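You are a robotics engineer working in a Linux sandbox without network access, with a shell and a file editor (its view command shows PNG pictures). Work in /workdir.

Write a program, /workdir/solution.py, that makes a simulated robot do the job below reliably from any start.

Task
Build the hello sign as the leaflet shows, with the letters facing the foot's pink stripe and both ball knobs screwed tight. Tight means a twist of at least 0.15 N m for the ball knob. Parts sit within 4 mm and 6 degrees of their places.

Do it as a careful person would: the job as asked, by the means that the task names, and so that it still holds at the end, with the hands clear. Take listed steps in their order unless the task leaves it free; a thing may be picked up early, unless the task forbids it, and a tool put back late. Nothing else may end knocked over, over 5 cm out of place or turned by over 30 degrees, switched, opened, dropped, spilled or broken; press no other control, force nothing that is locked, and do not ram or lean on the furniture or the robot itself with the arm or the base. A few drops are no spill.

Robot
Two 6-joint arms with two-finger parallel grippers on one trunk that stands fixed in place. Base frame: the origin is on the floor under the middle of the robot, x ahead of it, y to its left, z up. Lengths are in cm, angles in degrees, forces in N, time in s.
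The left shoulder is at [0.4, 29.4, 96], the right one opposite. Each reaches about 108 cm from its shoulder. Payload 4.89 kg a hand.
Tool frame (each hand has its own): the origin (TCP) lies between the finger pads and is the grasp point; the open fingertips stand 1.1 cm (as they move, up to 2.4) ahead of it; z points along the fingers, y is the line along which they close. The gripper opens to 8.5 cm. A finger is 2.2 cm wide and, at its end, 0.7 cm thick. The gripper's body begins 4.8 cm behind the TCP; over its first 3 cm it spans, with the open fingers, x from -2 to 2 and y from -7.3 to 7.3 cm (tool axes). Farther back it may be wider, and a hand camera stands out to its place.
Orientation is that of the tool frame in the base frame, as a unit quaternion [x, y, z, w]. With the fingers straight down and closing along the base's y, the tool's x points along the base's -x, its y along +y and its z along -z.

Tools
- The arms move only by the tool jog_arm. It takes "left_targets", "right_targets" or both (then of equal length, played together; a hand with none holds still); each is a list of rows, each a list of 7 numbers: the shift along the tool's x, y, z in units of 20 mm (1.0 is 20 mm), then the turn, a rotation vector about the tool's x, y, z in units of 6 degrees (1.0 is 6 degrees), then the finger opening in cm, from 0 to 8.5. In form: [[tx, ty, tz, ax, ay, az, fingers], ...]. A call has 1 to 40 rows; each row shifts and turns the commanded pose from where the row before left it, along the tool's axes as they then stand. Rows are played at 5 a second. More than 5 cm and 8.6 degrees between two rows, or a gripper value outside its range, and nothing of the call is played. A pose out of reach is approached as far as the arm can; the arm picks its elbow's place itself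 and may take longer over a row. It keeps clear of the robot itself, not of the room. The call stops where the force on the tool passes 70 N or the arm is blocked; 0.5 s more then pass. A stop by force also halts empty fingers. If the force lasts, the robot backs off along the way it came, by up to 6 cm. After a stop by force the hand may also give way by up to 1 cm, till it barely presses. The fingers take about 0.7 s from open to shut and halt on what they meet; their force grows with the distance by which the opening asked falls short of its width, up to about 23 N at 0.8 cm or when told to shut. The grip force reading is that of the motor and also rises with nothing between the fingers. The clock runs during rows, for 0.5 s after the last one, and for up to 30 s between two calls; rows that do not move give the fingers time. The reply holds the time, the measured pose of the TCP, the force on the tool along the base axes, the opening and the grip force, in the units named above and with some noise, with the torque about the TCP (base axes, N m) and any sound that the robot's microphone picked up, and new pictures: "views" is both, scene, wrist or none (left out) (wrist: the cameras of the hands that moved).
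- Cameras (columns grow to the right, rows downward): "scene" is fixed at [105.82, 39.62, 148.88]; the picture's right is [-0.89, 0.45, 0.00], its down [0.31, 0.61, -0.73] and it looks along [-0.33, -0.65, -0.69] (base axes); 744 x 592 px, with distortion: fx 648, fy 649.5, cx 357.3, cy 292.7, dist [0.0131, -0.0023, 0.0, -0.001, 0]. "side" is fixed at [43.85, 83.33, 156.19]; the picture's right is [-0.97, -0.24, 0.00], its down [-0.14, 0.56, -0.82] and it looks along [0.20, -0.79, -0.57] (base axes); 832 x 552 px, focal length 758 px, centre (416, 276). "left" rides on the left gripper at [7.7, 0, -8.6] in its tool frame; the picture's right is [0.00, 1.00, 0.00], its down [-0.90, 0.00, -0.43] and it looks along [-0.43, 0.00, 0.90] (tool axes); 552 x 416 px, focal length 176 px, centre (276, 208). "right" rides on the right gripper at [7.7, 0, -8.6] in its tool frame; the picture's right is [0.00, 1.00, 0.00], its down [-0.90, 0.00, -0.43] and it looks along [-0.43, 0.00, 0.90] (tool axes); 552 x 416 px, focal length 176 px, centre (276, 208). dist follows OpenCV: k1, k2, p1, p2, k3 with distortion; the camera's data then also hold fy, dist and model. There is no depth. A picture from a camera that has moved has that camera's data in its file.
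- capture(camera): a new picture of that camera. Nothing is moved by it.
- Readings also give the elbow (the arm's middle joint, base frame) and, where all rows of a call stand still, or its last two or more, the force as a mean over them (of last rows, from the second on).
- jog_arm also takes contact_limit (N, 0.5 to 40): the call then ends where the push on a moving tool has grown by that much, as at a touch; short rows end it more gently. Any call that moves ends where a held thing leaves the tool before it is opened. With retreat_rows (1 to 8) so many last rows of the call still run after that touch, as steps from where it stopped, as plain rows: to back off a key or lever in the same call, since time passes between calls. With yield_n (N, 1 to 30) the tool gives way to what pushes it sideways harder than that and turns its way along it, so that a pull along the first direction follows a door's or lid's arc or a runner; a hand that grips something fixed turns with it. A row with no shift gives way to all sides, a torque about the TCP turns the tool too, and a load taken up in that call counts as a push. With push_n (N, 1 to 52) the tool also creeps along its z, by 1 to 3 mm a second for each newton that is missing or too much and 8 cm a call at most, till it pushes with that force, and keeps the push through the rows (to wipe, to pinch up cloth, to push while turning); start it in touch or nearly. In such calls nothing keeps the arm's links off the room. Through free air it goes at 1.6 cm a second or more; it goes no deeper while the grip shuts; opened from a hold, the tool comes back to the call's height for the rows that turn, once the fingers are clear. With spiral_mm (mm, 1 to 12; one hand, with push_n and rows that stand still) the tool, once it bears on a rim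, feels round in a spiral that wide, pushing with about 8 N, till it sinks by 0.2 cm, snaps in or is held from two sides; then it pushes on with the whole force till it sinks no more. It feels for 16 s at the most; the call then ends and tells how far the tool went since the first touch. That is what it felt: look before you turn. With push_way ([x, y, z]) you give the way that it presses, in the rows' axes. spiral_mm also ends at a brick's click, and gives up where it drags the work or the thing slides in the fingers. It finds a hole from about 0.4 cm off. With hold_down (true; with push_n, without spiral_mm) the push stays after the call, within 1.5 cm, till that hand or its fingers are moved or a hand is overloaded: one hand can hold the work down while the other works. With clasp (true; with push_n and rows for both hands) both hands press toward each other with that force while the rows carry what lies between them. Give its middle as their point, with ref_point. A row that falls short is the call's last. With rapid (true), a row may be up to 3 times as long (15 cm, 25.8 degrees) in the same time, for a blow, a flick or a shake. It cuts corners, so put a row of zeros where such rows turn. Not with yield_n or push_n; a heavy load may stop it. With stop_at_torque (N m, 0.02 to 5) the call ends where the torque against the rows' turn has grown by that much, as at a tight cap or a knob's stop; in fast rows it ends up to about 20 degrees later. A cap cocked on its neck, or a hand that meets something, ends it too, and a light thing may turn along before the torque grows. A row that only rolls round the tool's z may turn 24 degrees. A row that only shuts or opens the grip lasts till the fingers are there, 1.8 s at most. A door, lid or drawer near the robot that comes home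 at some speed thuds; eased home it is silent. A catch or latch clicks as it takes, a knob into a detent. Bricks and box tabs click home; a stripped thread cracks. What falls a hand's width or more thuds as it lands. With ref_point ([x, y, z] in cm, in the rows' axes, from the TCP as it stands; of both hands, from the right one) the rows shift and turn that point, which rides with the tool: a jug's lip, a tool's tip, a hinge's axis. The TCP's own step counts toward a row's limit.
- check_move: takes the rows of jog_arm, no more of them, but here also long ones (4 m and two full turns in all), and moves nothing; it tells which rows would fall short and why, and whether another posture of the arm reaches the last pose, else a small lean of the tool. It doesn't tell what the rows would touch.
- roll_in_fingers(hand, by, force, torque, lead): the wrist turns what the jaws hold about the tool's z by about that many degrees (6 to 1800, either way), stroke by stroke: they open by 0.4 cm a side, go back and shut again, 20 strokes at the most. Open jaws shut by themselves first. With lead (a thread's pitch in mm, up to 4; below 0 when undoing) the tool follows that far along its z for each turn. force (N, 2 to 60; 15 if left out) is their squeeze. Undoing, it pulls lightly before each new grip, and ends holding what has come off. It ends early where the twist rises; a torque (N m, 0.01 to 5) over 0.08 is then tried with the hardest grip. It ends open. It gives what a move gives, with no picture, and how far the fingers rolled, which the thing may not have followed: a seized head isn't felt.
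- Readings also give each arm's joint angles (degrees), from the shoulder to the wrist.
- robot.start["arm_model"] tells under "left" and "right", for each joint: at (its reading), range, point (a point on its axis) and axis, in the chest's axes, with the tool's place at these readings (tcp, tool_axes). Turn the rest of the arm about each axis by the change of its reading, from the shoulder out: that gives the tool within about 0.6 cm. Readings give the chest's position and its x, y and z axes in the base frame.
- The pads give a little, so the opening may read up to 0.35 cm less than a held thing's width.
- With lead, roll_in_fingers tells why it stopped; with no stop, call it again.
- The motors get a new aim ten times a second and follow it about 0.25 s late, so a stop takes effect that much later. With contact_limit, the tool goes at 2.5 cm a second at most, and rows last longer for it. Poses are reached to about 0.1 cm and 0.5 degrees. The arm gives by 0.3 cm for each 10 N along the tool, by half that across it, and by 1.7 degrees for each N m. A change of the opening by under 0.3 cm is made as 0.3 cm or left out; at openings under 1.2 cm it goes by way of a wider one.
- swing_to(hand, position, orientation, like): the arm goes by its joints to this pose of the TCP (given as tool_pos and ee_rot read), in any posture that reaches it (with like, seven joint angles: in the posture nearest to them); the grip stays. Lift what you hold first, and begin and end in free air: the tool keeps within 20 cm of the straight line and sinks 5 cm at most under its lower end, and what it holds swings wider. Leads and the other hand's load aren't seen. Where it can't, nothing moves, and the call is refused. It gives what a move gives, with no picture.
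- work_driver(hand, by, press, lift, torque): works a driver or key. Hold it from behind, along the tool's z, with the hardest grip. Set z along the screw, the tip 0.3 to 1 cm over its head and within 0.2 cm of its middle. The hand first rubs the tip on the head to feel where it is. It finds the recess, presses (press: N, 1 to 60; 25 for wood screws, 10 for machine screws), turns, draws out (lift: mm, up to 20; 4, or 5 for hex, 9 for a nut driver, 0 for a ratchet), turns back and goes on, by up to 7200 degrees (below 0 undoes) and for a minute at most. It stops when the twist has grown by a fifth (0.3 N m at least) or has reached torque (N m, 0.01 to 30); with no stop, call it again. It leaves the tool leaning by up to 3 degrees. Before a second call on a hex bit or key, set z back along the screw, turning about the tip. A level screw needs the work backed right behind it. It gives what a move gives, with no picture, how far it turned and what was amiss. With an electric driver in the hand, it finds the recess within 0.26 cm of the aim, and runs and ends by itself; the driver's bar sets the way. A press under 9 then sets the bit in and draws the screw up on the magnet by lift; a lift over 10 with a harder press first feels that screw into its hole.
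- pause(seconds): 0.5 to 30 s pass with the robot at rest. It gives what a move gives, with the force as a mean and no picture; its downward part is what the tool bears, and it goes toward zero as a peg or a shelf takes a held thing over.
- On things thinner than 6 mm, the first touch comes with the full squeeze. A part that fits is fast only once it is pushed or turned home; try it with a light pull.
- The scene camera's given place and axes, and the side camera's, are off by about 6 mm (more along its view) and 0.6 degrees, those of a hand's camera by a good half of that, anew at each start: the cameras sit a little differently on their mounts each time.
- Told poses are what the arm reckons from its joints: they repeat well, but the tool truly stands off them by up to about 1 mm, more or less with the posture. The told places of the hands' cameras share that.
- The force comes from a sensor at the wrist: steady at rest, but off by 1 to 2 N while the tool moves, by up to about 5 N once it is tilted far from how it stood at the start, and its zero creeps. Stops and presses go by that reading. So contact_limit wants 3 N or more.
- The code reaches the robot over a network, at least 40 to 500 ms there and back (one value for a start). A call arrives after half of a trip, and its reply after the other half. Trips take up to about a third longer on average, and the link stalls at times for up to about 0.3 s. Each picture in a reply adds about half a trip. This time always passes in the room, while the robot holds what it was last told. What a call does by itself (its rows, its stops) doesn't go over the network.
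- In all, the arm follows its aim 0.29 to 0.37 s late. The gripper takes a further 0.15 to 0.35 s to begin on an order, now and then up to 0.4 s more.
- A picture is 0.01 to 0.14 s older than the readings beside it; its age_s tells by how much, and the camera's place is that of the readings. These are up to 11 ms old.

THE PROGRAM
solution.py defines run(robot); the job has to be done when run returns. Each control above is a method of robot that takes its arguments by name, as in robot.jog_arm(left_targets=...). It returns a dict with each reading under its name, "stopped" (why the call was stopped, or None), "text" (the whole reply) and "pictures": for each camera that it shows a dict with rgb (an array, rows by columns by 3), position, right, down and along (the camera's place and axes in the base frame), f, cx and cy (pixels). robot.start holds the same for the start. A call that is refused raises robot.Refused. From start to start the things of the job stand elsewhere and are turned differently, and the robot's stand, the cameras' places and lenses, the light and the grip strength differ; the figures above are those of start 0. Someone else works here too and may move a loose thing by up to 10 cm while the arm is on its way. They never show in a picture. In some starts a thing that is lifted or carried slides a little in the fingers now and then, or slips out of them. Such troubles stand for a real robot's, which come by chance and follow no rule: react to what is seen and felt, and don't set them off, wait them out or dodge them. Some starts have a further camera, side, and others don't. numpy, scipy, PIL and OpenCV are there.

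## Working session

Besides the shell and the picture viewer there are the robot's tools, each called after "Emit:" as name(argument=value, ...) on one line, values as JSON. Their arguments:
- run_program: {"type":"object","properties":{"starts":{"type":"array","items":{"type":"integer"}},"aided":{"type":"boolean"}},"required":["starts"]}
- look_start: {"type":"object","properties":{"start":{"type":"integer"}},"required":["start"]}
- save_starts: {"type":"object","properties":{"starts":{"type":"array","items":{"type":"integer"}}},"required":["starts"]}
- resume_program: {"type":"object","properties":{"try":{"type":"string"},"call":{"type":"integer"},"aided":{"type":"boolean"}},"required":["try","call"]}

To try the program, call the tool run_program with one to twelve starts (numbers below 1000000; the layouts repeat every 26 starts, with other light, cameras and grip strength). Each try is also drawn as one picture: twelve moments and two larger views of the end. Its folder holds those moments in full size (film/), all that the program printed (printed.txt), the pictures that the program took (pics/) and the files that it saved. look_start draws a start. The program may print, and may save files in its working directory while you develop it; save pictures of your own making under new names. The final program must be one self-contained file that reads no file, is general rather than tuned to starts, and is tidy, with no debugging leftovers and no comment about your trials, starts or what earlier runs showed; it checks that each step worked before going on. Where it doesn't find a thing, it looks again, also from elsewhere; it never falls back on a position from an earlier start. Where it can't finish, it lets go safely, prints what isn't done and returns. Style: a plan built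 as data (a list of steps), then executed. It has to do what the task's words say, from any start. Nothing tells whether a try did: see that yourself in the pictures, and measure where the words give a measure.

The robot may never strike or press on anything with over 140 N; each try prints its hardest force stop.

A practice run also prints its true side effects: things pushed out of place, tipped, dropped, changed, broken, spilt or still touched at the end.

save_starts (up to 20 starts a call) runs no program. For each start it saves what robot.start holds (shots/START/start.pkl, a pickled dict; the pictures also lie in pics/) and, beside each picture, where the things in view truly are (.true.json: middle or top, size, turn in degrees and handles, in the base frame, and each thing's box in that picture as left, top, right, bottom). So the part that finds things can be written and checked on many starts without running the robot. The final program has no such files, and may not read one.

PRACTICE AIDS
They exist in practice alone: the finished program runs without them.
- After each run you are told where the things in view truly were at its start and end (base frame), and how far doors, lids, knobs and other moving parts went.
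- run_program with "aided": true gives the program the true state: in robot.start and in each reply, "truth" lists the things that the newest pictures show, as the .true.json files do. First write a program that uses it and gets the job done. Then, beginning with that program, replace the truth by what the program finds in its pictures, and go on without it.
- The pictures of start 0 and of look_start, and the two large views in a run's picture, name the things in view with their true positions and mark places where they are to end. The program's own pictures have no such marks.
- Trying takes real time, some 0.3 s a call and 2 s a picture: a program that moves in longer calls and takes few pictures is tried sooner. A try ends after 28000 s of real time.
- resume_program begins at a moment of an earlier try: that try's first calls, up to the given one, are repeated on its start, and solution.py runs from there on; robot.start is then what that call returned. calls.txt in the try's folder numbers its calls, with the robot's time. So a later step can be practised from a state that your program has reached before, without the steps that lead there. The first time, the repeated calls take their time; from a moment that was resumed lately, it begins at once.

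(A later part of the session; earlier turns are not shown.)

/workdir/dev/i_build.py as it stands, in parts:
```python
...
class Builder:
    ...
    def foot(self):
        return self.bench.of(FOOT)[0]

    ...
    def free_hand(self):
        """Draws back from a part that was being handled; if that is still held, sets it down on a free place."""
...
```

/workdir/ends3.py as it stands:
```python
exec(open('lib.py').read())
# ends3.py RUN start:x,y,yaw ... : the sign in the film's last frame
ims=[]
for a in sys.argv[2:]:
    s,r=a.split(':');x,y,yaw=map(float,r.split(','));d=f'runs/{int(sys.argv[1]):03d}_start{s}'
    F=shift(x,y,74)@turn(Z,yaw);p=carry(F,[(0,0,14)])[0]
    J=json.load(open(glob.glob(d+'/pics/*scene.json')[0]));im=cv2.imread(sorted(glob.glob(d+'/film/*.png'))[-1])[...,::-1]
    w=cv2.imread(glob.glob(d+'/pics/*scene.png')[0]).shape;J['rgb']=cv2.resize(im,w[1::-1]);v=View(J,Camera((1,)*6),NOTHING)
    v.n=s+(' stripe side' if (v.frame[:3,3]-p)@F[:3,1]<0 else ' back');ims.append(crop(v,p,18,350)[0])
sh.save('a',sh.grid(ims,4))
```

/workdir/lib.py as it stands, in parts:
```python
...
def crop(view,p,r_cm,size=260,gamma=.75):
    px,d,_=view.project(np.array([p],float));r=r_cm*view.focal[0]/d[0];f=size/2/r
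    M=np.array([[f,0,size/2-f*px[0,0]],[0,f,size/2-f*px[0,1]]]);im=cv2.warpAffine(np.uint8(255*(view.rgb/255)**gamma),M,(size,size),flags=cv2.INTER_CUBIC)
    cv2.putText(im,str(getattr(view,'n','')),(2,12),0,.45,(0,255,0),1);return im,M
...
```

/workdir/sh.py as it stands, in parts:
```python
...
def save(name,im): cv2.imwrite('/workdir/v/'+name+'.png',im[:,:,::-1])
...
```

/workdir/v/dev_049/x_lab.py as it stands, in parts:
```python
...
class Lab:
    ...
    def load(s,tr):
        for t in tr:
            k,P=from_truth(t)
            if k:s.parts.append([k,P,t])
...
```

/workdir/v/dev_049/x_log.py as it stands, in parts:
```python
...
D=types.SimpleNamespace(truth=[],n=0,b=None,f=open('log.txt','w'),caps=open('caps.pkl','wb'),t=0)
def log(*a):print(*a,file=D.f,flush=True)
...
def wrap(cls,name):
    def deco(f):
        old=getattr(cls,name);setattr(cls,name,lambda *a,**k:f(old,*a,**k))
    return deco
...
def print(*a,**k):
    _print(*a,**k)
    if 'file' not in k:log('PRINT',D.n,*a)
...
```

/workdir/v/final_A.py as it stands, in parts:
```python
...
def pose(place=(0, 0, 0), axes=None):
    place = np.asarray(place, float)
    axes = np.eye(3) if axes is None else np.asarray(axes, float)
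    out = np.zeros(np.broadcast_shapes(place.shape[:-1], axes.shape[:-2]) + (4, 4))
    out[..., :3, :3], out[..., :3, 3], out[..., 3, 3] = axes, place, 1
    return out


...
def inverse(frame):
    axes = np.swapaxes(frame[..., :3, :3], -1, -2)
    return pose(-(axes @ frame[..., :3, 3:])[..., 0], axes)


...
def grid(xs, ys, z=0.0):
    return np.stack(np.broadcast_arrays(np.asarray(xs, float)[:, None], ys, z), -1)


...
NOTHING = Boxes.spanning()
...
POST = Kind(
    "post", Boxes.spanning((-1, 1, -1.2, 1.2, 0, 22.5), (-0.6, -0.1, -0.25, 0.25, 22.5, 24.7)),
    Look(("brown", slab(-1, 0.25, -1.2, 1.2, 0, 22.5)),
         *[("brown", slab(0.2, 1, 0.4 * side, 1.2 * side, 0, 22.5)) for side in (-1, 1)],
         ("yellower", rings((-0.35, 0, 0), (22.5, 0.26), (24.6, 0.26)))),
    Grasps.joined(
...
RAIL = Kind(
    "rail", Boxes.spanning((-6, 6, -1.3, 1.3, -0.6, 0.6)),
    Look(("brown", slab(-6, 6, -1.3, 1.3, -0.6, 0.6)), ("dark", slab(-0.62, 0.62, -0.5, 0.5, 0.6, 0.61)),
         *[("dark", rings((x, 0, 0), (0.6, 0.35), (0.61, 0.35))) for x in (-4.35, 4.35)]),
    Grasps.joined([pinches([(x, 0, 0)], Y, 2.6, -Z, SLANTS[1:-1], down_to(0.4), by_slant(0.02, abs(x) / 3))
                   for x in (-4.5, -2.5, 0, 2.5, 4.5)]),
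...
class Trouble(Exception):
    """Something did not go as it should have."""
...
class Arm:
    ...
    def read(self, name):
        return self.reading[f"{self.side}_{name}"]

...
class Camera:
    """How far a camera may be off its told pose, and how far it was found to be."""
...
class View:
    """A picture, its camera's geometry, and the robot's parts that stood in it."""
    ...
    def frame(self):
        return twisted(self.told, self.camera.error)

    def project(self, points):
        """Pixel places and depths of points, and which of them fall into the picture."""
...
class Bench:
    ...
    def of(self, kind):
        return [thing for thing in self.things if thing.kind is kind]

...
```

View /workdir/v/a.png

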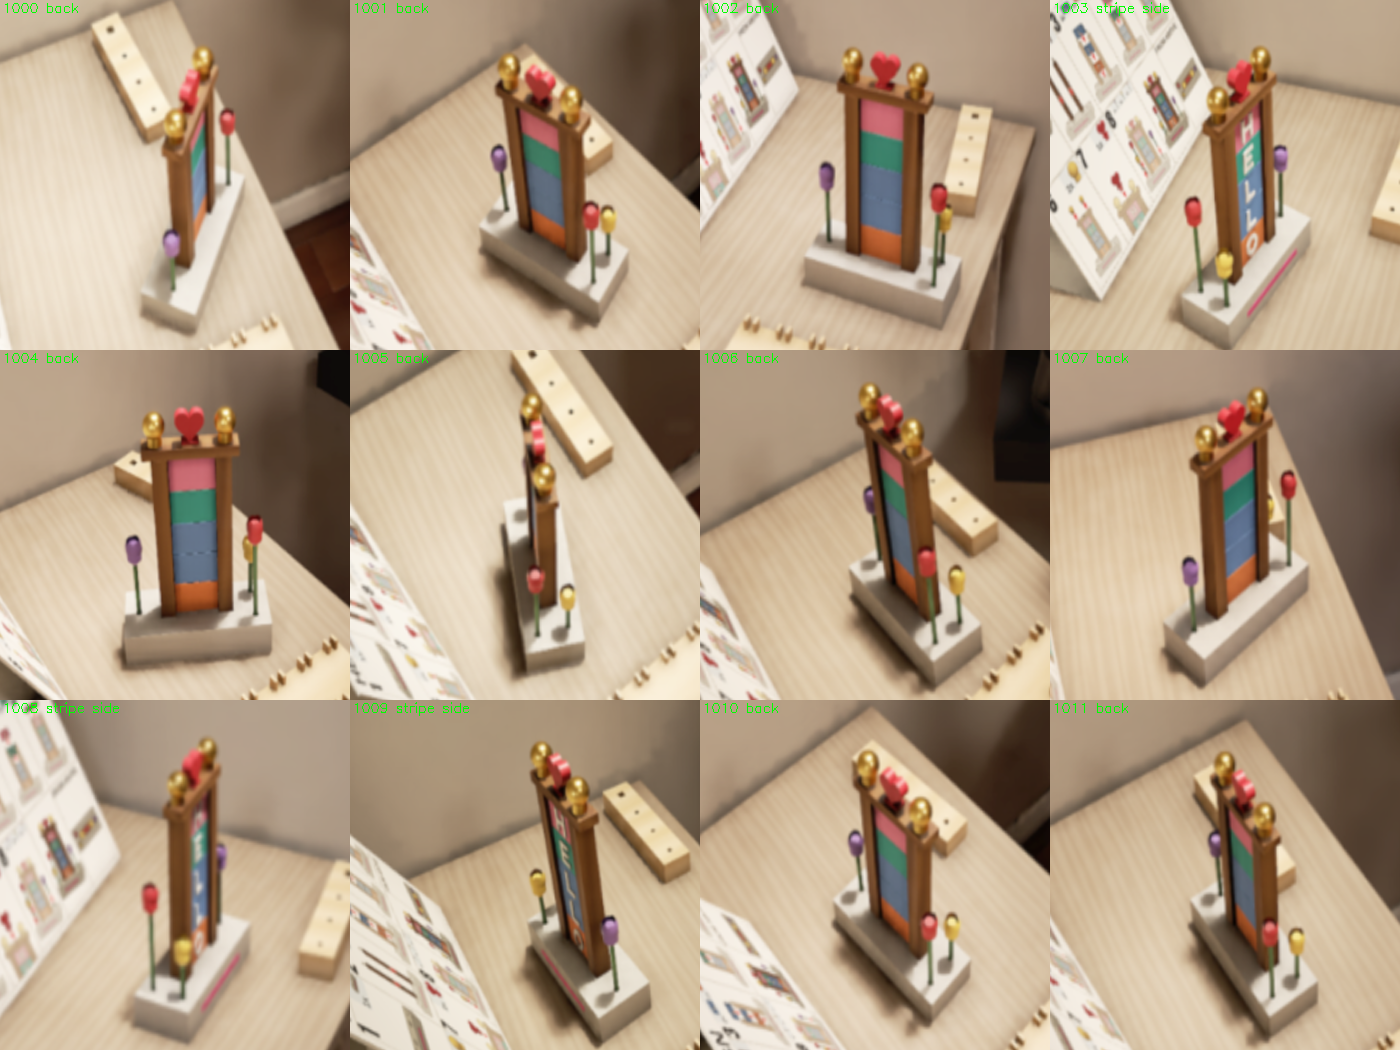

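Emit:
run_program(starts=[1012,1013,1014,1015,1016,1017,1018,1019,1020,1021,1022,1023])

```text
start 1012: the program ran to its end; ended at 1856 s after 757 calls; force stops 0; side effects: none; picture: runs/050_start1012/film.png
truly, at the start (base frame, cm): sign foot middle [84.4, -20.1, 76.0], turned -92.0 degrees; grooved post middle [97.4, -0.9, 75.2], turned -179.0 degrees; grooved post middle [100.1, -37.8, 75.2], turned -2.0 degrees; letter tile middle [73.2, -24.7, 75.9], turned 150.0 degrees; letter tile middle [72.9, 9.9, 75.9], turned 42.0 degrees; letter tile middle [82.0, 0.1, 76.9], turned -127.0 degrees; letter tile middle [74.8, -15.2, 75.9], turned 121.0 degrees; letter tile middle [103.0, -0.4, 75.9], turned -62.0 degrees; top rail middle [94.5, -34.2, 74.6], turned -79.0 degrees; heart topper middle [73.1, -48.5, 78.3], turned -84.0 degrees; wooden tulip middle [72.7, -42.8, 82.3], turned -84.0 degrees; wooden tulip middle [71.3, -31.9, 79.8], turned -84.0 degrees; wooden tulip middle [71.9, -37.5, 81.1], turned -84.0 degrees; ball knob middle [84.5, -54.9, 75.3], turned 156.0 degrees; ball knob middle [85.7, -39.0, 75.3], turned 14.0 degrees; tulip block middle [72.2, -40.3, 75.6], turned -84.0 degrees
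truly, at the end (base frame, cm): sign foot middle [84.4, -20.1, 76.0], turned -92.0 degrees; grooved post middle [84.5, -16.1, 87.0], turned -93.0 degrees; grooved post middle [84.3, -24.1, 87.0], turned 87.0 degrees; letter tile middle [84.3, -20.1, 79.9], turned -92.0 degrees; letter tile middle [84.3, -20.0, 83.7], turned -92.0 degrees; letter tile middle [84.3, -20.0, 87.5], turned -92.0 degrees; letter tile middle [84.3, -20.0, 91.3], turned -92.0 degrees; letter tile middle [84.3, -20.0, 95.1], turned -92.0 degrees; top rail middle [84.4, -20.2, 97.7], turned -92.0 degrees; heart topper middle [84.4, -20.2, 99.5], turned 88.0 degrees; wooden tulip middle [86.6, -12.1, 82.3], turned -62.0 degrees; wooden tulip middle [82.5, -12.2, 79.8], turned -80.0 degrees; wooden tulip middle [84.1, -28.1, 81.1], turned 1.0 degrees; ball knob middle [84.3, -24.4, 99.9], turned 88.0 degrees; ball knob middle [84.5, -15.7, 99.9], turned 36.0 degrees
Trouble while trying to screw on the right knob: the knob does not find its way in.

start 1013: the program ran to its end; ended at 1685 s after 583 calls; force stops 0; side effects: none; picture: runs/050_start1013/film.png
truly, at the start (base frame, cm): sign foot middle [76.2, -15.4, 76.0], turned -83.0 degrees; grooved post middle [90.6, -5.7, 75.2], turned 179.0 degrees; grooved post middle [90.6, -42.6, 75.2], turned 1.0 degrees; letter tile middle [63.2, -10.2, 75.9], turned 116.0 degrees; letter tile middle [64.9, 12.3, 75.9], turned 103.0 degrees; letter tile middle [97.8, -7.9, 75.9], turned 161.0 degrees; letter tile middle [72.1, 13.6, 75.9], turned 160.0 degrees; letter tile middle [85.9, -26.4, 75.9], turned 85.0 degrees; top rail middle [69.8, -55.4, 74.6], turned 180.0 degrees; heart topper middle [65.0, -48.7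, 78.3], turned -75.0 degrees; wooden tulip middle [63.7, -43.1, 82.3], turned -75.0 degrees; wooden tulip middle [60.7, -32.5, 79.8], turned -75.0 degrees; wooden tulip middle [62.1, -38.0, 81.1], turned -75.0 degrees; ball knob middle [78.4, -36.0, 75.3], turned 39.0 degrees; ball knob middle [60.6, -17.6, 75.3], turned 72.0 degrees; tulip block middle [62.9, -40.7, 75.6], turned -75.0 degrees
truly, at the end (base frame, cm): sign foot middle [76.2, -15.4, 76.0], turned -83.0 degrees; grooved post middle [75.7, -11.5, 87.0], turned -83.0 degrees; grooved post middle [76.7, -19.4, 87.0], turned 96.0 degrees; letter tile middle [76.1, -15.4, 79.9], turned -83.0 degrees; letter tile middle [76.2, -15.4, 87.5], turned -82.0 degrees; letter tile middle [76.1, -15.4, 83.7], turned -82.0 degrees; letter tile middle [76.2, -15.4, 91.3], turned -82.0 degrees; letter tile middle [76.1, -15.4, 95.1], turned -82.0 degrees; top rail middle [76.2, -15.4, 97.7], turned -81.0 degrees; heart topper middle [76.3, -15.4, 99.5], turned 100.0 degrees; wooden tulip middle [77.3, -7.2, 82.3], turned -73.0 degrees; wooden tulip middle [73.2, -7.9, 79.8], turned 9.0 degrees; wooden tulip middle [77.2, -23.4, 81.1], turned 113.0 degrees; ball knob middle [75.6, -11.1, 99.9], turned -172.0 degrees; ball knob middle [76.8, -19.7, 99.9], turned -167.0 degrees

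start 1014: the program ran to its end; ended at 1639 s after 597 calls; force stops 0; side effects: none; picture: runs/050_start1014/film.png
truly, at the start (base frame, cm): sign foot middle [81.0, -16.6, 76.0], turned 12.0 degrees; grooved post middle [94.7, -9.1, 75.2], turned 179.0 degrees; grooved post middle [95.5, -41.9, 75.2], turned 0.0 degrees; letter tile middle [64.5, -18.0, 75.9], turned 99.0 degrees; letter tile middle [67.3, -27.7, 75.9], turned 105.0 degrees; letter tile middle [91.1, -3.5, 75.9], turned 89.0 degrees; letter tile middle [80.2, -28.1, 75.9], turned -84.0 degrees; letter tile middle [74.1, 12.6, 75.9], turned 170.0 degrees; top rail middle [86.7, -31.2, 74.6], turned 79.0 degrees; heart topper middle [68.5, -52.1, 78.3], turned -82.0 degrees; wooden tulip middle [67.9, -46.5, 82.3], turned -82.0 degrees; wooden tulip middle [66.3, -35.6, 79.8], turned -82.0 degrees; wooden tulip middle [67.0, -41.1, 81.1], turned -82.0 degrees; ball knob middle [78.0, -48.2, 75.3], turned 141.0 degrees; ball knob middle [76.3, -39.8, 75.3], turned -51.0 degrees; tulip block middle [67.4, -44.0, 75.6], turned -82.0 degrees
truly, at the end (base frame, cm): sign foot middle [81.0, -16.6, 76.0], turned 12.0 degrees; grooved post middle [84.9, -15.8, 87.0], turned -169.0 degrees; grooved post middle [77.1, -17.4, 87.0], turned 10.0 degrees; letter tile middle [81.1, -16.7, 79.9], turned 12.0 degrees; letter tile middle [81.1, -16.7, 83.7], turned 12.0 degrees; letter tile middle [81.0, -16.7, 87.5], turned 12.0 degrees; letter tile middle [81.1, -16.7, 91.3], turned 12.0 degrees; letter tile middle [81.1, -16.7, 95.1], turned 12.0 degrees; top rail middle [81.0, -16.6, 97.7], turned -167.0 degrees; heart topper middle [81.0, -16.6, 99.5], turned 11.0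 degrees; wooden tulip middle [72.7, -16.1, 82.3], turned 144.0 degrees; wooden tulip middle [73.8, -20.2, 79.8], turned 94.0 degrees; wooden tulip middle [88.8, -14.9, 81.1], turned -175.0 degrees; ball knob middle [76.8, -17.5, 99.9], turned 40.0 degrees; ball knob middle [85.3, -15.7, 99.9], turned -97.0 degrees
Trouble while trying to plug in the left post: the post does not go home.
Trouble while trying to plug in the heart: stopped in row 20 (right hand): the held thing left the tool; the commanded pose is now the measured one.

start 1015: the program ran to its end; ended at 1741 s after 651 calls; force stops 0; side effects: none; picture: runs/050_start1015/film.png
truly, at the start (base frame, cm): sign foot middle [82.0, -26.8, 76.0], turned -89.0 degrees; grooved post middle [93.6, -7.3, 75.2], turned 179.0 degrees; grooved post middle [95.1, -42.2, 75.2], turned 0.0 degrees; letter tile middle [86.0, 7.0, 75.9], turned -125.0 degrees; letter tile middle [64.0, 1.0, 74.7], turned 89.0 degrees; letter tile middle [102.1, -8.6, 75.9], turned -142.0 degrees; letter tile middle [71.5, -34.0, 75.9], turned -35.0 degrees; letter tile middle [73.2, -13.5, 75.9], turned 112.0 degrees; top rail middle [86.3, -52.0, 74.6], turned -160.0 degrees; heart topper middle [74.6, -57.8, 78.3], turned -81.0 degrees; wooden tulip middle [73.9, -52.2, 82.3], turned -81.0 degrees; wooden tulip middle [72.0, -41.3, 79.8], turned -81.0 degrees; wooden tulip middle [72.9, -46.9, 81.1], turned -81.0 degrees; ball knob middle [68.8, -20.9, 75.3], turned 158.0 degrees; ball knob middle [90.8, -36.9, 75.3], turned 27.0 degrees; tulip block middle [73.4, -49.7, 75.6], turned -81.0 degrees
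truly, at the end (base frame, cm): sign foot middle [81.9, -26.8, 76.0], turned -89.0 degrees; grooved post middle [81.9, -22.8, 87.0], turned -90.0 degrees; grooved post middle [82.0, -30.8, 87.0], turned 89.0 degrees; letter tile middle [81.8, -26.9, 79.9], turned -89.0 degrees; letter tile middle [81.8, -26.9, 87.5], turned -88.0 degrees; letter tile middle [81.8, -26.9, 83.7], turned -88.0 degrees; letter tile middle [81.8, -26.9, 91.3], turned -89.0 degrees; letter tile middle [81.8, -26.9, 95.1], turned -89.0 degrees; top rail middle [82.0, -26.8, 97.7], turned -89.0 degrees; heart topper middle [82.0, -26.8, 99.5], turned 90.0 degrees; wooden tulip middle [83.9, -18.8, 82.3], turned -73.0 degrees; wooden tulip middle [79.7, -19.1, 79.8], turned -35.0 degrees; wooden tulip middle [82.0, -34.9, 81.1], turned -45.0 degrees; ball knob middle [81.9, -22.5, 99.9], turned -66.0 degrees; ball knob middle [82.0, -31.2, 99.9], turned -130.0 degrees

start 1016: the program ran to its end; ended at 1469 s after 542 calls; force stops 0; side effects: none; picture: runs/050_start1016/film.png
truly, at the start (base frame, cm): sign foot middle [78.8, -30.1, 76.0], turned 56.0 degrees; grooved post middle [92.6, -10.8, 75.2], turned -180.0 degrees; grooved post middle [91.4, -39.4, 75.2], turned -4.0 degrees; letter tile middle [74.0, -8.4, 76.8], turned -63.0 degrees; letter tile middle [79.0, 0.3, 75.9], turned 73.0 degrees; letter tile middle [85.0, -2.5, 75.9], turned -109.0 degrees; letter tile middle [58.9, -3.1, 75.9], turned 69.0 degrees; letter tile middle [65.2, -23.4, 75.9], turned 46.0 degrees; top rail middle [74.0, -63.3, 74.6], turned 159.0 degrees; heart topper middle [64.0, -58.7, 78.3], turned -90.0 degrees; wooden tulip middle [64.2, -53.0, 82.3], turned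 -90.0 degrees; wooden tulip middle [64.0, -42.0, 79.8], turned -90.0 degrees; wooden tulip middle [64.0, -47.6, 81.1], turned -90.0 degrees; ball knob middle [57.9, -63.8, 75.2], turned 114.0 degrees; ball knob middle [79.6, -55.4, 75.3], turned 56.0 degrees; hexagon bead middle [66.5, 20.2, 76.3], turned -90.0 degrees
truly, at the end (base frame, cm): sign foot middle [78.8, -30.1, 76.0], turned 56.0 degrees; grooved post middle [81.0, -26.8, 87.0], turned -124.0 degrees; grooved post middle [76.6, -33.4, 87.0], turned 55.0 degrees; letter tile middle [78.9, -30.1, 79.9], turned 57.0 degrees; letter tile middle [78.9, -30.2, 83.7], turned 57.0 degrees; letter tile middle [78.8, -30.2, 87.5], turned 57.0 degrees; letter tile middle [78.9, -30.1, 91.3], turned 57.0 degrees; letter tile middle [78.9, -30.2, 95.1], turned 57.0 degrees; top rail middle [78.8, -30.2, 97.7], turned 57.0 degrees; heart topper middle [78.8, -30.2, 99.5], turned -123.0 degrees; wooden tulip middle [72.6, -35.6, 82.3], turned 41.0 degrees; wooden tulip middle [76.2, -37.7, 79.8], turned 102.0 degrees; wooden tulip middle [83.2, -23.5, 81.1], turned -90.0 degrees; ball knob middle [81.2, -26.5, 99.9], turned -148.0 degrees; ball knob middle [76.4, -33.7, 99.9], turned -124.0 degrees
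Trouble while trying to put on the top rail: stopped in row 1 (right hand): the held thing left the tool; the commanded pose is now the measured one.

start 1017: the program ran to its end; ended at 1431 s after 553 calls; force stops 0; side effects: none; picture: runs/050_start1017/film.png
truly, at the start (base frame, cm): sign foot middle [74.8, -33.7, 76.0], turned -102.0 degrees; grooved post middle [89.6, -18.6, 75.2], turned 177.0 degrees; grooved post middle [90.6, -51.2, 75.2], turned -6.0 degrees; letter tile middle [84.5, -38.4, 75.9], turned -101.0 degrees; letter tile middle [74.8, 6.2, 75.9], turned 24.0 degrees; letter tile middle [98.9, -11.7, 75.9], turned 101.0 degrees; letter tile middle [66.0, -23.2, 75.9], turned -99.0 degrees; letter tile middle [77.3, -17.1, 75.9], turned -176.0 degrees; top rail middle [57.6, -41.4, 74.6], turned 93.0 degrees; heart topper middle [64.0, -58.7, 78.3], turned -90.0 degrees; wooden tulip middle [64.1, -53.1, 82.3], turned -90.0 degrees; wooden tulip middle [64.0, -42.0, 79.8], turned -90.0 degrees; wooden tulip middle [63.9, -47.7, 81.1], turned -90.0 degrees; ball knob middle [60.0, -24.4, 75.3], turned 146.0 degrees; ball knob middle [72.3, -53.0, 75.3], turned 147.0 degrees; tulip block middle [64.0, -50.5, 75.6], turned -90.0 degrees
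truly, at the end (base frame, cm): sign foot middle [74.8, -33.7, 76.0], turned -102.0 degrees; grooved post middle [75.6, -29.8, 87.0], turned -102.0 degrees; grooved post middle [74.0, -37.6, 87.0], turned 77.0 degrees; letter tile middle [74.7, -33.7, 79.9], turned -102.0 degrees; letter tile middle [74.7, -33.7, 83.7], turned -101.0 degrees; letter tile middle [74.7, -33.7, 87.5], turned -102.0 degrees; letter tile middle [74.7, -33.7, 91.3], turned -102.0 degrees; letter tile middle [74.7, -33.6, 95.1], turned -102.0 degrees; top rail middle [74.8, -33.6, 97.7], turned 79.0 degrees; heart topper middle [74.8, -33.6, 99.5], turned 79.0 degrees; wooden tulip middle [78.5, -26.3, 82.3], turned -72.0 degrees; wooden tulip middle [74.3, -25.6, 79.8], turned -68.0 degrees; wooden tulip middle [73.2, -41.6, 81.1], turned 35.0 degrees; ball knob middle [75.7, -29.4, 99.9], turned 132.0 degrees; ball knob middle [73.9, -37.9, 99.9], turned -147.0 degrees
Trouble while trying to slide in the letter E: the letter E does not go home.

start 1018: the program ran to its end; ended at 1612 s after 622 calls; force stops 0; side effects: none; picture: runs/050_start1018/film.png
truly, at the start (base frame, cm): sign foot middle [88.7, -15.9, 76.0], turned -74.0 degrees; grooved post middle [101.4, -2.7, 75.2], turned 179.0 degrees; grooved post middle [100.1, -41.1, 75.2], turned 1.0 degrees; letter tile middle [67.3, -10.5, 75.9], turned 96.0 degrees; letter tile middle [70.0, 9.7, 75.9], turned -83.0 degrees; letter tile middle [92.3, 10.3, 75.9], turned -99.0 degrees; letter tile middle [68.2, 0.0, 75.9], turned 94.0 degrees; letter tile middle [75.8, -17.3, 75.9], turned 2.0 degrees; top rail middle [92.2, -38.1, 74.6], turned 79.0 degrees; heart topper middle [72.8, -53.2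, 78.3], turned -84.0 degrees; wooden tulip middle [72.3, -47.5, 82.3], turned -84.0 degrees; wooden tulip middle [71.0, -36.6, 79.8], turned -84.0 degrees; wooden tulip middle [71.6, -42.2, 81.1], turned -84.0 degrees; ball knob middle [91.6, -49.7, 75.3], turned -106.0 degrees; ball knob middle [84.0, -31.4, 75.3], turned -149.0 degrees; tulip block middle [71.9, -45.0, 75.6], turned -84.0 degrees
truly, at the end (base frame, cm): sign foot middle [85.7, -16.9, 76.0], turned -74.0 degrees; grooved post middle [84.5, -13.1, 87.0], turned -73.0 degrees; grooved post middle [86.8, -20.7, 87.0], turned 105.0 degrees; letter tile middle [85.6, -16.9, 79.9], turned -74.0 degrees; letter tile middle [85.6, -16.9, 83.7], turned -74.0 degrees; letter tile middle [85.6, -16.9, 87.5], turned -74.0 degrees; letter tile middle [85.6, -16.9, 91.3], turned -73.0 degrees; letter tile middle [85.6, -16.9, 95.1], turned -74.0 degrees; top rail middle [85.7, -16.8, 97.7], turned 108.0 degrees; heart topper middle [85.7, -16.8, 99.5], turned -73.0 degrees; wooden tulip middle [85.3, -8.7, 82.3], turned -59.0 degrees; wooden tulip middle [81.5, -10.0, 79.8], turned -22.0 degrees; wooden tulip middle [87.9, -24.5, 81.1], turned 31.0 degrees; ball knob middle [84.4, -12.7, 99.9], turned -178.0 degrees; ball knob middle [86.9, -21.0, 99.9], turned -64.0 degrees

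start 1019: the program ran to its end; ended at 1339 s after 534 calls; force stops 0; side effects: none; picture: runs/050_start1019/film.png
truly, at the start (base frame, cm): sign foot middle [64.7, 43.5, 76.0], turned -45.0 degrees; grooved post middle [61.3, 66.5, 75.2], turned -137.0 degrees; grooved post middle [85.6, 42.7, 75.2], turned 44.0 degrees; letter tile middle [49.1, 33.4, 75.9], turned 167.0 degrees; letter tile middle [37.1, 67.7, 75.9], turned -85.0 degrees; letter tile middle [50.3, 45.6, 75.9], turned 177.0 degrees; letter tile middle [56.6, 37.8, 75.9], turned 10.0 degrees; letter tile middle [65.7, 30.9, 75.9], turned 120.0 degrees; top rail middle [79.6, 31.9, 74.6], turned 77.0 degrees; heart topper middle [74.2, 12.2, 78.3], turned -46.0 degrees; wooden tulip middle [70.4, 16.4, 82.3], turned -46.0 degrees; wooden tulip middle [62.6, 24.2, 79.8], turned -46.0 degrees; wooden tulip middle [66.5, 20.1, 81.1], turned -46.0 degrees; ball knob middle [72.5, 53.6, 75.3], turned -51.0 degrees; ball knob middle [82.5, 13.7, 75.3], turned 137.0 degrees; tile holder middle [47.0, 55.5, 75.1], turned -45.0 degrees
truly, at the end (base frame, cm): sign foot middle [64.7, 43.5, 76.0], turned -45.0 degrees; grooved post middle [61.9, 46.3, 87.0], turned -47.0 degrees; grooved post middle [67.5, 40.7, 87.0], turned 134.0 degrees; letter tile middle [64.6, 43.4, 79.9], turned -45.0 degrees; letter tile middle [64.6, 43.4, 83.7], turned -45.0 degrees; letter tile middle [64.6, 43.4, 87.5], turned -45.0 degrees; letter tile middle [64.6, 43.5, 91.3], turned -45.0 degrees; letter tile middle [64.6, 43.4, 95.1], turned -45.0 degrees; top rail middle [64.6, 43.5, 97.7], turned -45.0 degrees; heart topper middle [64.6, 43.6, 99.5], turned -45.0 degrees; wooden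 tulip middle [60.6, 50.5, 82.3], turned -40.0 degrees; wooden tulip middle [57.7, 47.6, 79.8], turned 15.0 degrees; wooden tulip middle [70.4, 37.8, 81.1], turned 136.0 degrees; ball knob middle [61.6, 46.6, 99.9], turned -66.0 degrees; ball knob middle [67.8, 40.4, 99.9], turned -34.0 degrees

start 1020: the program ran to its end; ended at 1871 s after 864 calls; force stops 0; side effects: none; picture: runs/050_start1020/film.png
truly, at the start (base frame, cm): sign foot middle [78.8, -24.7, 76.0], turned -77.0 degrees; grooved post middle [90.1, -2.9, 75.2], turned 178.0 degrees; grooved post middle [92.5, -37.4, 75.2], turned 6.0 degrees; letter tile middle [101.0, -0.6, 75.9], turned -29.0 degrees; letter tile middle [62.8, -14.1, 75.9], turned -142.0 degrees; letter tile middle [98.1, -13.5, 75.9], turned -7.0 degrees; letter tile middle [85.2, -7.9, 75.9], turned -102.0 degrees; letter tile middle [67.1, -25.2, 75.9], turned 116.0 degrees; top rail middle [74.5, -52.0, 74.6], turned 142.0 degrees; heart topper middle [64.0, -53.7, 78.3], turned -90.0 degrees; wooden tulip middle [64.2, -48.1, 82.3], turned -90.0 degrees; wooden tulip middle [64.0, -37.0, 79.8], turned -90.0 degrees; wooden tulip middle [63.9, -42.7, 81.1], turned -90.0 degrees; ball knob middle [58.3, -42.9, 75.3], turned 3.0 degrees; ball knob middle [79.4, -39.0, 75.3], turned 21.0 degrees; tulip block middle [64.0, -45.5, 75.6], turned -90.0 degrees
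truly, at the end (base frame, cm): sign foot middle [78.8, -24.7, 76.0], turned -77.0 degrees; grooved post middle [77.9, -20.8, 87.0], turned -77.0 degrees; grooved post middle [79.6, -28.6, 87.0], turned 103.0 degrees; letter tile middle [78.6, -24.7, 79.9], turned -77.0 degrees; letter tile middle [78.6, -24.7, 87.5], turned -77.0 degrees; letter tile middle [78.7, -24.7, 83.7], turned -77.0 degrees; letter tile middle [78.6, -24.7, 91.3], turned -77.0 degrees; letter tile middle [78.6, -24.7, 95.1], turned -77.0 degrees; top rail middle [75.4, -47.3, 74.6], turned 120.0 degrees; heart topper middle [64.0, -53.7, 78.3], turned -90.0 degrees; wooden tulip middle [64.2, -48.1, 82.3], turned -90.0 degrees; wooden tulip middle [64.0, -37.0, 79.8], turned -90.0 degrees; wooden tulip middle [63.9, -42.7, 81.1], turned -90.0 degrees; ball knob middle [58.3, -42.9, 75.3], turned 3.0 degrees; ball knob middle [81.2, -41.3, 75.3], turned -49.0 degrees
Trouble while trying to put on the top rail: the rail does not find its way in.
Trouble while trying to put on the top rail: the rail does not find its way in.
Trouble while trying to put on the top rail: the rail does not find its way in.
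Trouble while trying to put on the top rail: the rail does not find its way in.
Trouble while trying to put on the top rail: the rail does not find its way in.
Trouble while trying to put on the top rail: the rail does not find its way in.
Not done: put on the top rail; screw on the left knob; screw on the right knob; plug in the heart; plug in the yellow tulip; plug in the red tulip; plug in the purple tulip; draw the hand back

start 1021: the program ran to its end; ended at 1658 s after 587 calls; force stops 0; side effects: none; picture: runs/050_start1021/film.png
truly, at the start (base frame, cm): sign foot middle [88.9, -27.8, 76.0], turned 92.0 degrees; grooved post middle [97.4, -19.8, 75.2], turned -174.0 degrees; grooved post middle [99.6, -48.8, 75.2], turned -2.0 degrees; letter tile middle [70.8, 4.5, 75.9], turned 55.0 degrees; letter tile middle [76.1, -29.7, 75.9], turned 47.0 degrees; letter tile middle [69.9, -14.5, 75.9], turned 175.0 degrees; letter tile middle [76.7, -20.9, 75.9], turned -106.0 degrees; letter tile middle [84.4, 0.6, 75.9], turned 147.0 degrees; top rail middle [90.1, -48.5, 74.6], turned 52.0 degrees; heart topper middle [73.7, -59.5, 78.3], turned -81.0 degrees; wooden tulip middle [73.0, -53.9, 82.3], turned -81.0 degrees; wooden tulip middle [71.0, -43.0, 79.8], turned -81.0 degrees; wooden tulip middle [71.9, -48.6, 81.1], turned -81.0 degrees; ball knob middle [85.5, -61.8, 75.3], turned 30.0 degrees; ball knob middle [92.8, -57.4, 75.3], turned 176.0 degrees; tulip block middle [72.4, -51.4, 75.6], turned -81.0 degrees
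truly, at the end (base frame, cm): sign foot middle [87.9, -27.8, 76.0], turned 92.0 degrees; grooved post middle [87.7, -23.8, 87.0], turned -89.0 degrees; grooved post middle [88.0, -31.8, 87.0], turned 91.0 degrees; letter tile middle [87.9, -27.7, 79.9], turned 92.0 degrees; letter tile middle [88.0, -27.7, 87.5], turned 92.0 degrees; letter tile middle [88.0, -27.7, 83.7], turned 92.0 degrees; letter tile middle [88.0, -27.7, 91.3], turned 92.0 degrees; letter tile middle [88.0, -27.7, 95.1], turned 92.0 degrees; top rail middle [87.9, -27.8, 97.7], turned 92.0 degrees; heart topper middle [87.9, -27.8, 99.5], turned -88.0 degrees; wooden tulip middle [85.9, -35.9, 82.3], turned -95.0 degrees; wooden tulip middle [90.2, -35.5, 79.8], turned 136.0 degrees; wooden tulip middle [87.6, -19.8, 81.0], turned -22.0 degrees; ball knob middle [88.0, -32.1, 99.9], turned -134.0 degrees; ball knob middle [87.7, -23.4, 99.9], turned 5.0 degrees
Trouble while trying to plug in the left post: the post is not seen in its place.

start 1022: the program ran to its end; ended at 1788 s after 716 calls; force stops 0; side effects: none; picture: runs/050_start1022/film.png
truly, at the start (base frame, cm): sign foot middle [79.6, -13.4, 76.0], turned 177.0 degrees; grooved post middle [100.5, -3.1, 75.2], turned -180.0 degrees; grooved post middle [96.6, -31.4, 75.2], turned -9.0 degrees; letter tile middle [75.0, -28.2, 75.9], turned -150.0 degrees; letter tile middle [89.6, 11.1, 75.9], turned 142.0 degrees; letter tile middle [93.8, -5.1, 75.9], turned -153.0 degrees; letter tile middle [68.5, 0.9, 74.7], turned 103.0 degrees; letter tile middle [105.9, -7.4, 75.9], turned 98.0 degrees; top rail middle [92.5, -53.6, 74.6], turned -1.0 degrees; heart topper middle [75.5, -53.0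, 78.3], turned -87.0 degrees; wooden tulip middle [75.4, -47.4, 82.3], turned -87.0 degrees; wooden tulip middle [74.7, -36.4, 79.8], turned -87.0 degrees; wooden tulip middle [74.9, -42.0, 81.1], turned -87.0 degrees; ball knob middle [67.0, -37.8, 75.3], turned 171.0 degrees; ball knob middle [87.2, -39.4, 75.3], turned 157.0 degrees; hexagon bead middle [76.5, 30.2, 76.3], turned -90.0 degrees
truly, at the end (base frame, cm): sign foot middle [78.5, -13.4, 76.0], turned 167.0 degrees; grooved post middle [82.4, -14.3, 87.0], turned 165.0 degrees; grooved post middle [74.7, -12.5, 87.0], turned -15.0 degrees; letter tile middle [78.5, -13.3, 79.9], turned 167.0 degrees; letter tile middle [78.6, -13.3, 87.5], turned 167.0 degrees; letter tile middle [78.6, -13.3, 83.7], turned 167.0 degrees; letter tile middle [78.6, -13.3, 91.3], turned 167.0 degrees; letter tile middle [78.6, -13.3, 95.1], turned 167.0 degrees; top rail middle [78.5, -13.5, 97.7], turned -13.0 degrees; heart topper middle [78.5, -13.5, 99.5], turned -12.0 degrees; wooden tulip middle [85.9, -17.2, 82.3], turned 118.0 degrees; wooden tulip middle [86.6, -13.1, 79.8], turned 92.0 degrees; wooden tulip middle [70.8, -11.6, 81.0], turned -59.0 degrees; ball knob middle [82.8, -14.4, 99.9], turned 163.0 degrees; ball knob middle [74.4, -12.4, 99.9], turned -174.0 degrees

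start 1023: the program ran to its end; ended at 1732 s after 634 calls; force stops 0; side effects: none; picture: runs/050_start1023/film.png
truly, at the start (base frame, cm): sign foot middle [71.7, -21.6, 76.0], turned -131.0 degrees; grooved post middle [87.6, -5.7, 75.2], turned -176.0 degrees; grooved post middle [89.8, -45.5, 75.2], turned 4.0 degrees; letter tile middle [82.9, 8.5, 75.9], turned 84.0 degrees; letter tile middle [58.8, -1.5, 75.9], turned -123.0 degrees; letter tile middle [96.4, -5.9, 75.9], turned 30.0 degrees; letter tile middle [67.8, -4.0, 76.9], turned -90.0 degrees; letter tile middle [79.8, -3.0, 76.9], turned -178.0 degrees; top rail middle [75.7, -55.7, 74.6], turned 8.0 degrees; heart topper middle [63.6, -55.4, 78.3], turned -90.0 degrees; wooden tulip middle [63.8, -49.7, 82.3], turned -90.0 degrees; wooden tulip middle [63.7, -38.7, 79.8], turned -90.0 degrees; wooden tulip middle [63.6, -44.3, 81.1], turned -90.0 degrees; ball knob middle [56.3, -47.7, 75.2], turned -13.0 degrees; ball knob middle [73.9, -36.4, 75.3], turned 151.0 degrees; tulip block middle [63.7, -47.2, 75.6], turned -90.0 degrees
truly, at the end (base frame, cm): sign foot middle [71.7, -21.6, 76.0], turned -131.0 degrees; grooved post middle [74.3, -18.6, 87.0], turned -133.0 degrees; grooved post middle [69.1, -24.6, 87.0], turned 47.0 degrees; letter tile middle [71.6, -21.6, 79.9], turned -131.0 degrees; letter tile middle [71.6, -21.6, 87.5], turned -131.0 degrees; letter tile middle [71.6, -21.5, 83.7], turned -131.0 degrees; letter tile middle [71.6, -21.5, 91.3], turned -130.0 degrees; letter tile middle [71.6, -21.5, 95.1], turned -131.0 degrees; top rail middle [71.7, -21.7, 97.7], turned -131.0 degrees; heart topper middle [71.7, -21.7, 99.5],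 turned 49.0 degrees; wooden tulip middle [78.5, -17.0, 82.3], turned 79.0 degrees; wooden tulip middle [75.2, -14.4, 79.8], turned -69.0 degrees; wooden tulip middle [66.4, -27.7, 81.1], turned 71.0 degrees; ball knob middle [68.9, -24.9, 99.9], turned -72.0 degrees; ball knob middle [74.5, -18.4, 99.9], turned -44.0 degrees
Trouble while trying to put on the top rail: the rail does not go home.
```

```bash
cd /workdir; cat > pc.py <<'EOF'
exec(open('lib.py').read())
# pc.py RUN_startN x y z r n0 n1 [cam]: crops from pics/
run,r=sys.argv[1],float(sys.argv[5]);p=np.array(list(map(float,sys.argv[2:5])));a,b=int(sys.argv[6]),int(sys.argv[7]);cam=(sys.argv[8:]or[''])[0];ims=[]
for f in sorted(glob.glob(f'runs/{run}/pics/*{cam}.json'),key=lambda f:int(f.split('/')[-1].split('_')[0])):
    n=int(f.split('/')[-1].split('_')[0])
    if a<=n<=b:
        J=json.load(open(f));J['rgb']=cv2.imread(f[:-5]+'.png')[...,::-1];v=View(J,Camera((1,)*6),NOTHING);v.n=f.split('/')[-1][:-5]
        if v.project(p[None])[2][0] and ('scene' in f or np.linalg.norm(v.frame[:3,3]-p)<26):ims.append(crop(v,p,r,380)[0])
print(len(ims));sh.save('a',sh.grid(ims[:12],4))
EOF
ls runs/050_start1020/pics | grep png | sort -n | tr '\n' ' ' | sed 's/.png//g;s/_right/r/g;s/_scene/s/g'; python3 pc.py 050_start1020 78.8 -24.7 98 8 370 640
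```

```text
000_left 000r 000s 000_side 004r 005s 009r 013r 017r 021r 022s 026r 031r 038r 042r 043s 047r 052r 056r 060r 062r 068r 073r 074s 091r 092s 102r 103s 107r 108s 119r 120s 128r 129s 133r 134s 143r 147r 148s 151r 156r 157s 166r 167s 179r 180s 187r 188s 196r 203r 204s 219r 220s 228r 229s 245r 250r 251s 259r 260s 271r 276r 277s 286r 287s 297r 304r 305s 319r 320s 328r 329s 343r 348r 349s 359r 360s 372r 373s 400r 404r 405s 414r 415s 427r 428s 482r 483s 486r 490r 491s 499r 500s 512r 513s 566r 567s 571r 576r 577s 585r 586s 598r 599s 651r 652s 657r 661r 662s 670r 671s 683r 684s 735r 736s 739r 745r 746s 756r 757s 769r 770s 822r 823s 826r 830r 831s 839r 840s 852r 853s 20
```

View /workdir/v/a.png

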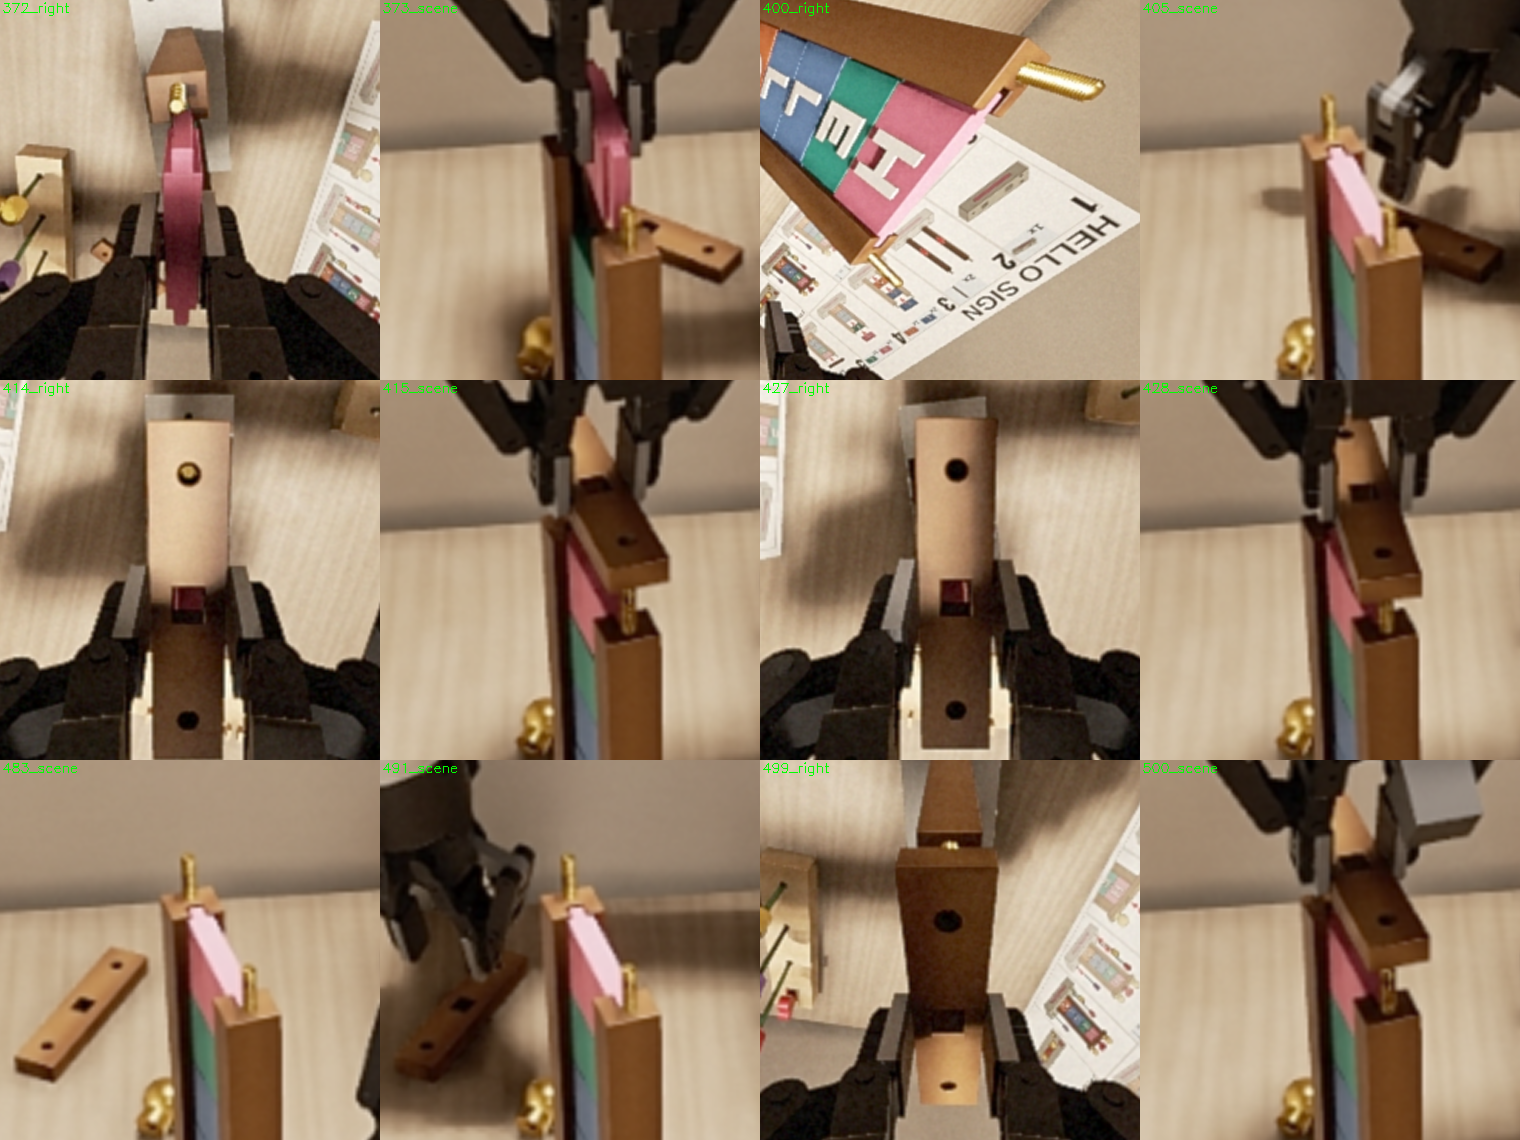

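```bash
cd /workdir && cat > dev/x_t5.py <<'EOF'
_mp=make_plan
@wrap(Builder,'do')
def w_do5(old,b,step):
    if step.kind is RAIL:
        log('POSTS',[t for t in D.truth if 'post' in t['name']],[(inverse(b.foot.pose)@p.pose@(-.35,0,24.7,1))[:3] for p in b.bench.of(POST)])
        b.free_hand();getattr(b,step.action)(step);log('RAILDONE');raise Trouble('stop')
    old(b,step)
EOF
./mkd.sh x_log.py x_t5.py; sed -n 370,430p runs/050_start1020/calls.txt | tr '\n' ';' | cut -c1-1500
```

```text
370 883.6 s jog_arm;371 884.0 s capture;372 884.6 s capture;373 887.7 s jog_arm;374 890.0 s jog_arm;375 891.2 s jog_arm;376 892.6 s jog_arm;377 895.6 s jog_arm;378 897.6 s jog_arm;379 900.2 s jog_arm;380 902.2 s jog_arm;381 902.6 s capture;382 903.2 s capture;383 905.1 s jog_arm;384 907.5 s jog_arm;385 909.2 s jog_arm;386 911.6 s jog_arm;387 913.2 s jog_arm;388 915.3 s jog_arm;389 916.9 s jog_arm;390 919.4 s jog_arm;391 921.0 s jog_arm;392 923.4 s jog_arm;393 924.7 s jog_arm;394 925.0 s capture;395 925.6 s capture;396 927.5 s jog_arm;397 930.0 s jog_arm;398 931.6 s jog_arm;399 934.2 s jog_arm;400 935.8 s jog_arm;401 938.0 s jog_arm;402 939.6 s jog_arm;403 941.9 s jog_arm;404 943.5 s jog_arm;405 946.0 s jog_arm;406 947.6 s jog_arm;407 950.1 s jog_arm;408 951.6 s jog_arm;409 953.5 s jog_arm;410 955.1 s jog_arm;411 957.6 s jog_arm;412 959.2 s jog_arm;413 961.6 s jog_arm;414 963.2 s jog_arm;415 965.6 s jog_arm;416 967.2 s jog_arm;417 969.6 s jog_arm;418 971.2 s jog_arm;419 973.6 s jog_arm;420 975.2 s jog_arm;421 977.6 s jog_arm;422 979.2 s jog_arm;423 981.6 s jog_arm;424 983.2 s jog_arm;425 985.8 s jog_arm;426 987.4 s jog_arm;427 989.7 s jog_arm;428 991.3 s jog_arm;429 993.7 s jog_arm;430 995.3 s jog_arm;
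```

Emit:
run_program(starts=[1020], aided=true)

```text
start 1020: the program ran to its end; ended at 1033 s after 465 calls; force stops 0; side effects: none; picture: runs/051_start1020/film.png
truly, at the start (base frame, cm): sign foot middle [78.8, -24.7, 76.0], turned -77.0 degrees; grooved post middle [90.1, -2.9, 75.2], turned 178.0 degrees; grooved post middle [92.5, -37.4, 75.2], turned 6.0 degrees; letter tile middle [101.0, -0.6, 75.9], turned -29.0 degrees; letter tile middle [62.8, -14.1, 75.9], turned -142.0 degrees; letter tile middle [98.1, -13.5, 75.9], turned -7.0 degrees; letter tile middle [85.2, -7.9, 75.9], turned -102.0 degrees; letter tile middle [67.1, -25.2, 75.9], turned 116.0 degrees; top rail middle [74.5, -52.0, 74.6], turned 142.0 degrees; heart topper middle [64.0, -53.7, 78.3], turned -90.0 degrees; wooden tulip middle [64.2, -48.1, 82.3], turned -90.0 degrees; wooden tulip middle [64.0, -37.0, 79.8], turned -90.0 degrees; wooden tulip middle [63.9, -42.7, 81.1], turned -90.0 degrees; ball knob middle [58.3, -42.9, 75.3], turned 3.0 degrees; ball knob middle [79.4, -39.0, 75.3], turned 21.0 degrees; tulip block middle [64.0, -45.5, 75.6], turned -90.0 degrees
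truly, at the end (base frame, cm): sign foot middle [78.8, -24.7, 76.0], turned -77.0 degrees; grooved post middle [77.9, -20.8, 87.0], turned -77.0 degrees; grooved post middle [79.7, -28.6, 87.0], turned 103.0 degrees; letter tile middle [78.7, -24.8, 79.9], turned -78.0 degrees; letter tile middle [78.7, -24.7, 87.5], turned -78.0 degrees; letter tile middle [78.7, -24.7, 83.7], turned -78.0 degrees; letter tile middle [78.7, -24.7, 91.3], turned -78.0 degrees; letter tile middle [78.7, -24.7, 95.1], turned -78.0 degrees; top rail middle [85.4, -51.4, 74.6], turned 60.0 degrees; heart topper middle [64.0, -53.7, 78.3], turned -90.0 degrees; wooden tulip middle [64.2, -48.1, 82.3], turned -90.0 degrees; wooden tulip middle [64.0, -37.0, 79.8], turned -90.0 degrees; wooden tulip middle [63.9, -42.7, 81.1], turned -90.0 degrees; ball knob middle [58.3, -42.9, 75.3], turned 3.0 degrees; ball knob middle [81.2, -41.3, 75.3], turned -49.0 degrees
Trouble while trying to slide in the letter O: the letter O does not go home.
Not done: put on the top rail; screw on the left knob; screw on the right knob; plug in the heart; plug in the yellow tulip; plug in the red tulip; plug in the purple tulip; draw the hand back
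```

```bash
cd /workdir; cp v/final_A.py solution.py; grep -n "STEP.*rail" runs/051_start1020/log.txt; sed -n '/STEP.*top rail/,$p' runs/051_start1020/log.txt | grep -v "follow\|capture" | sed 's/np.float64//g' | cut -c1-260 | head -75
```

```text
(no output)
```

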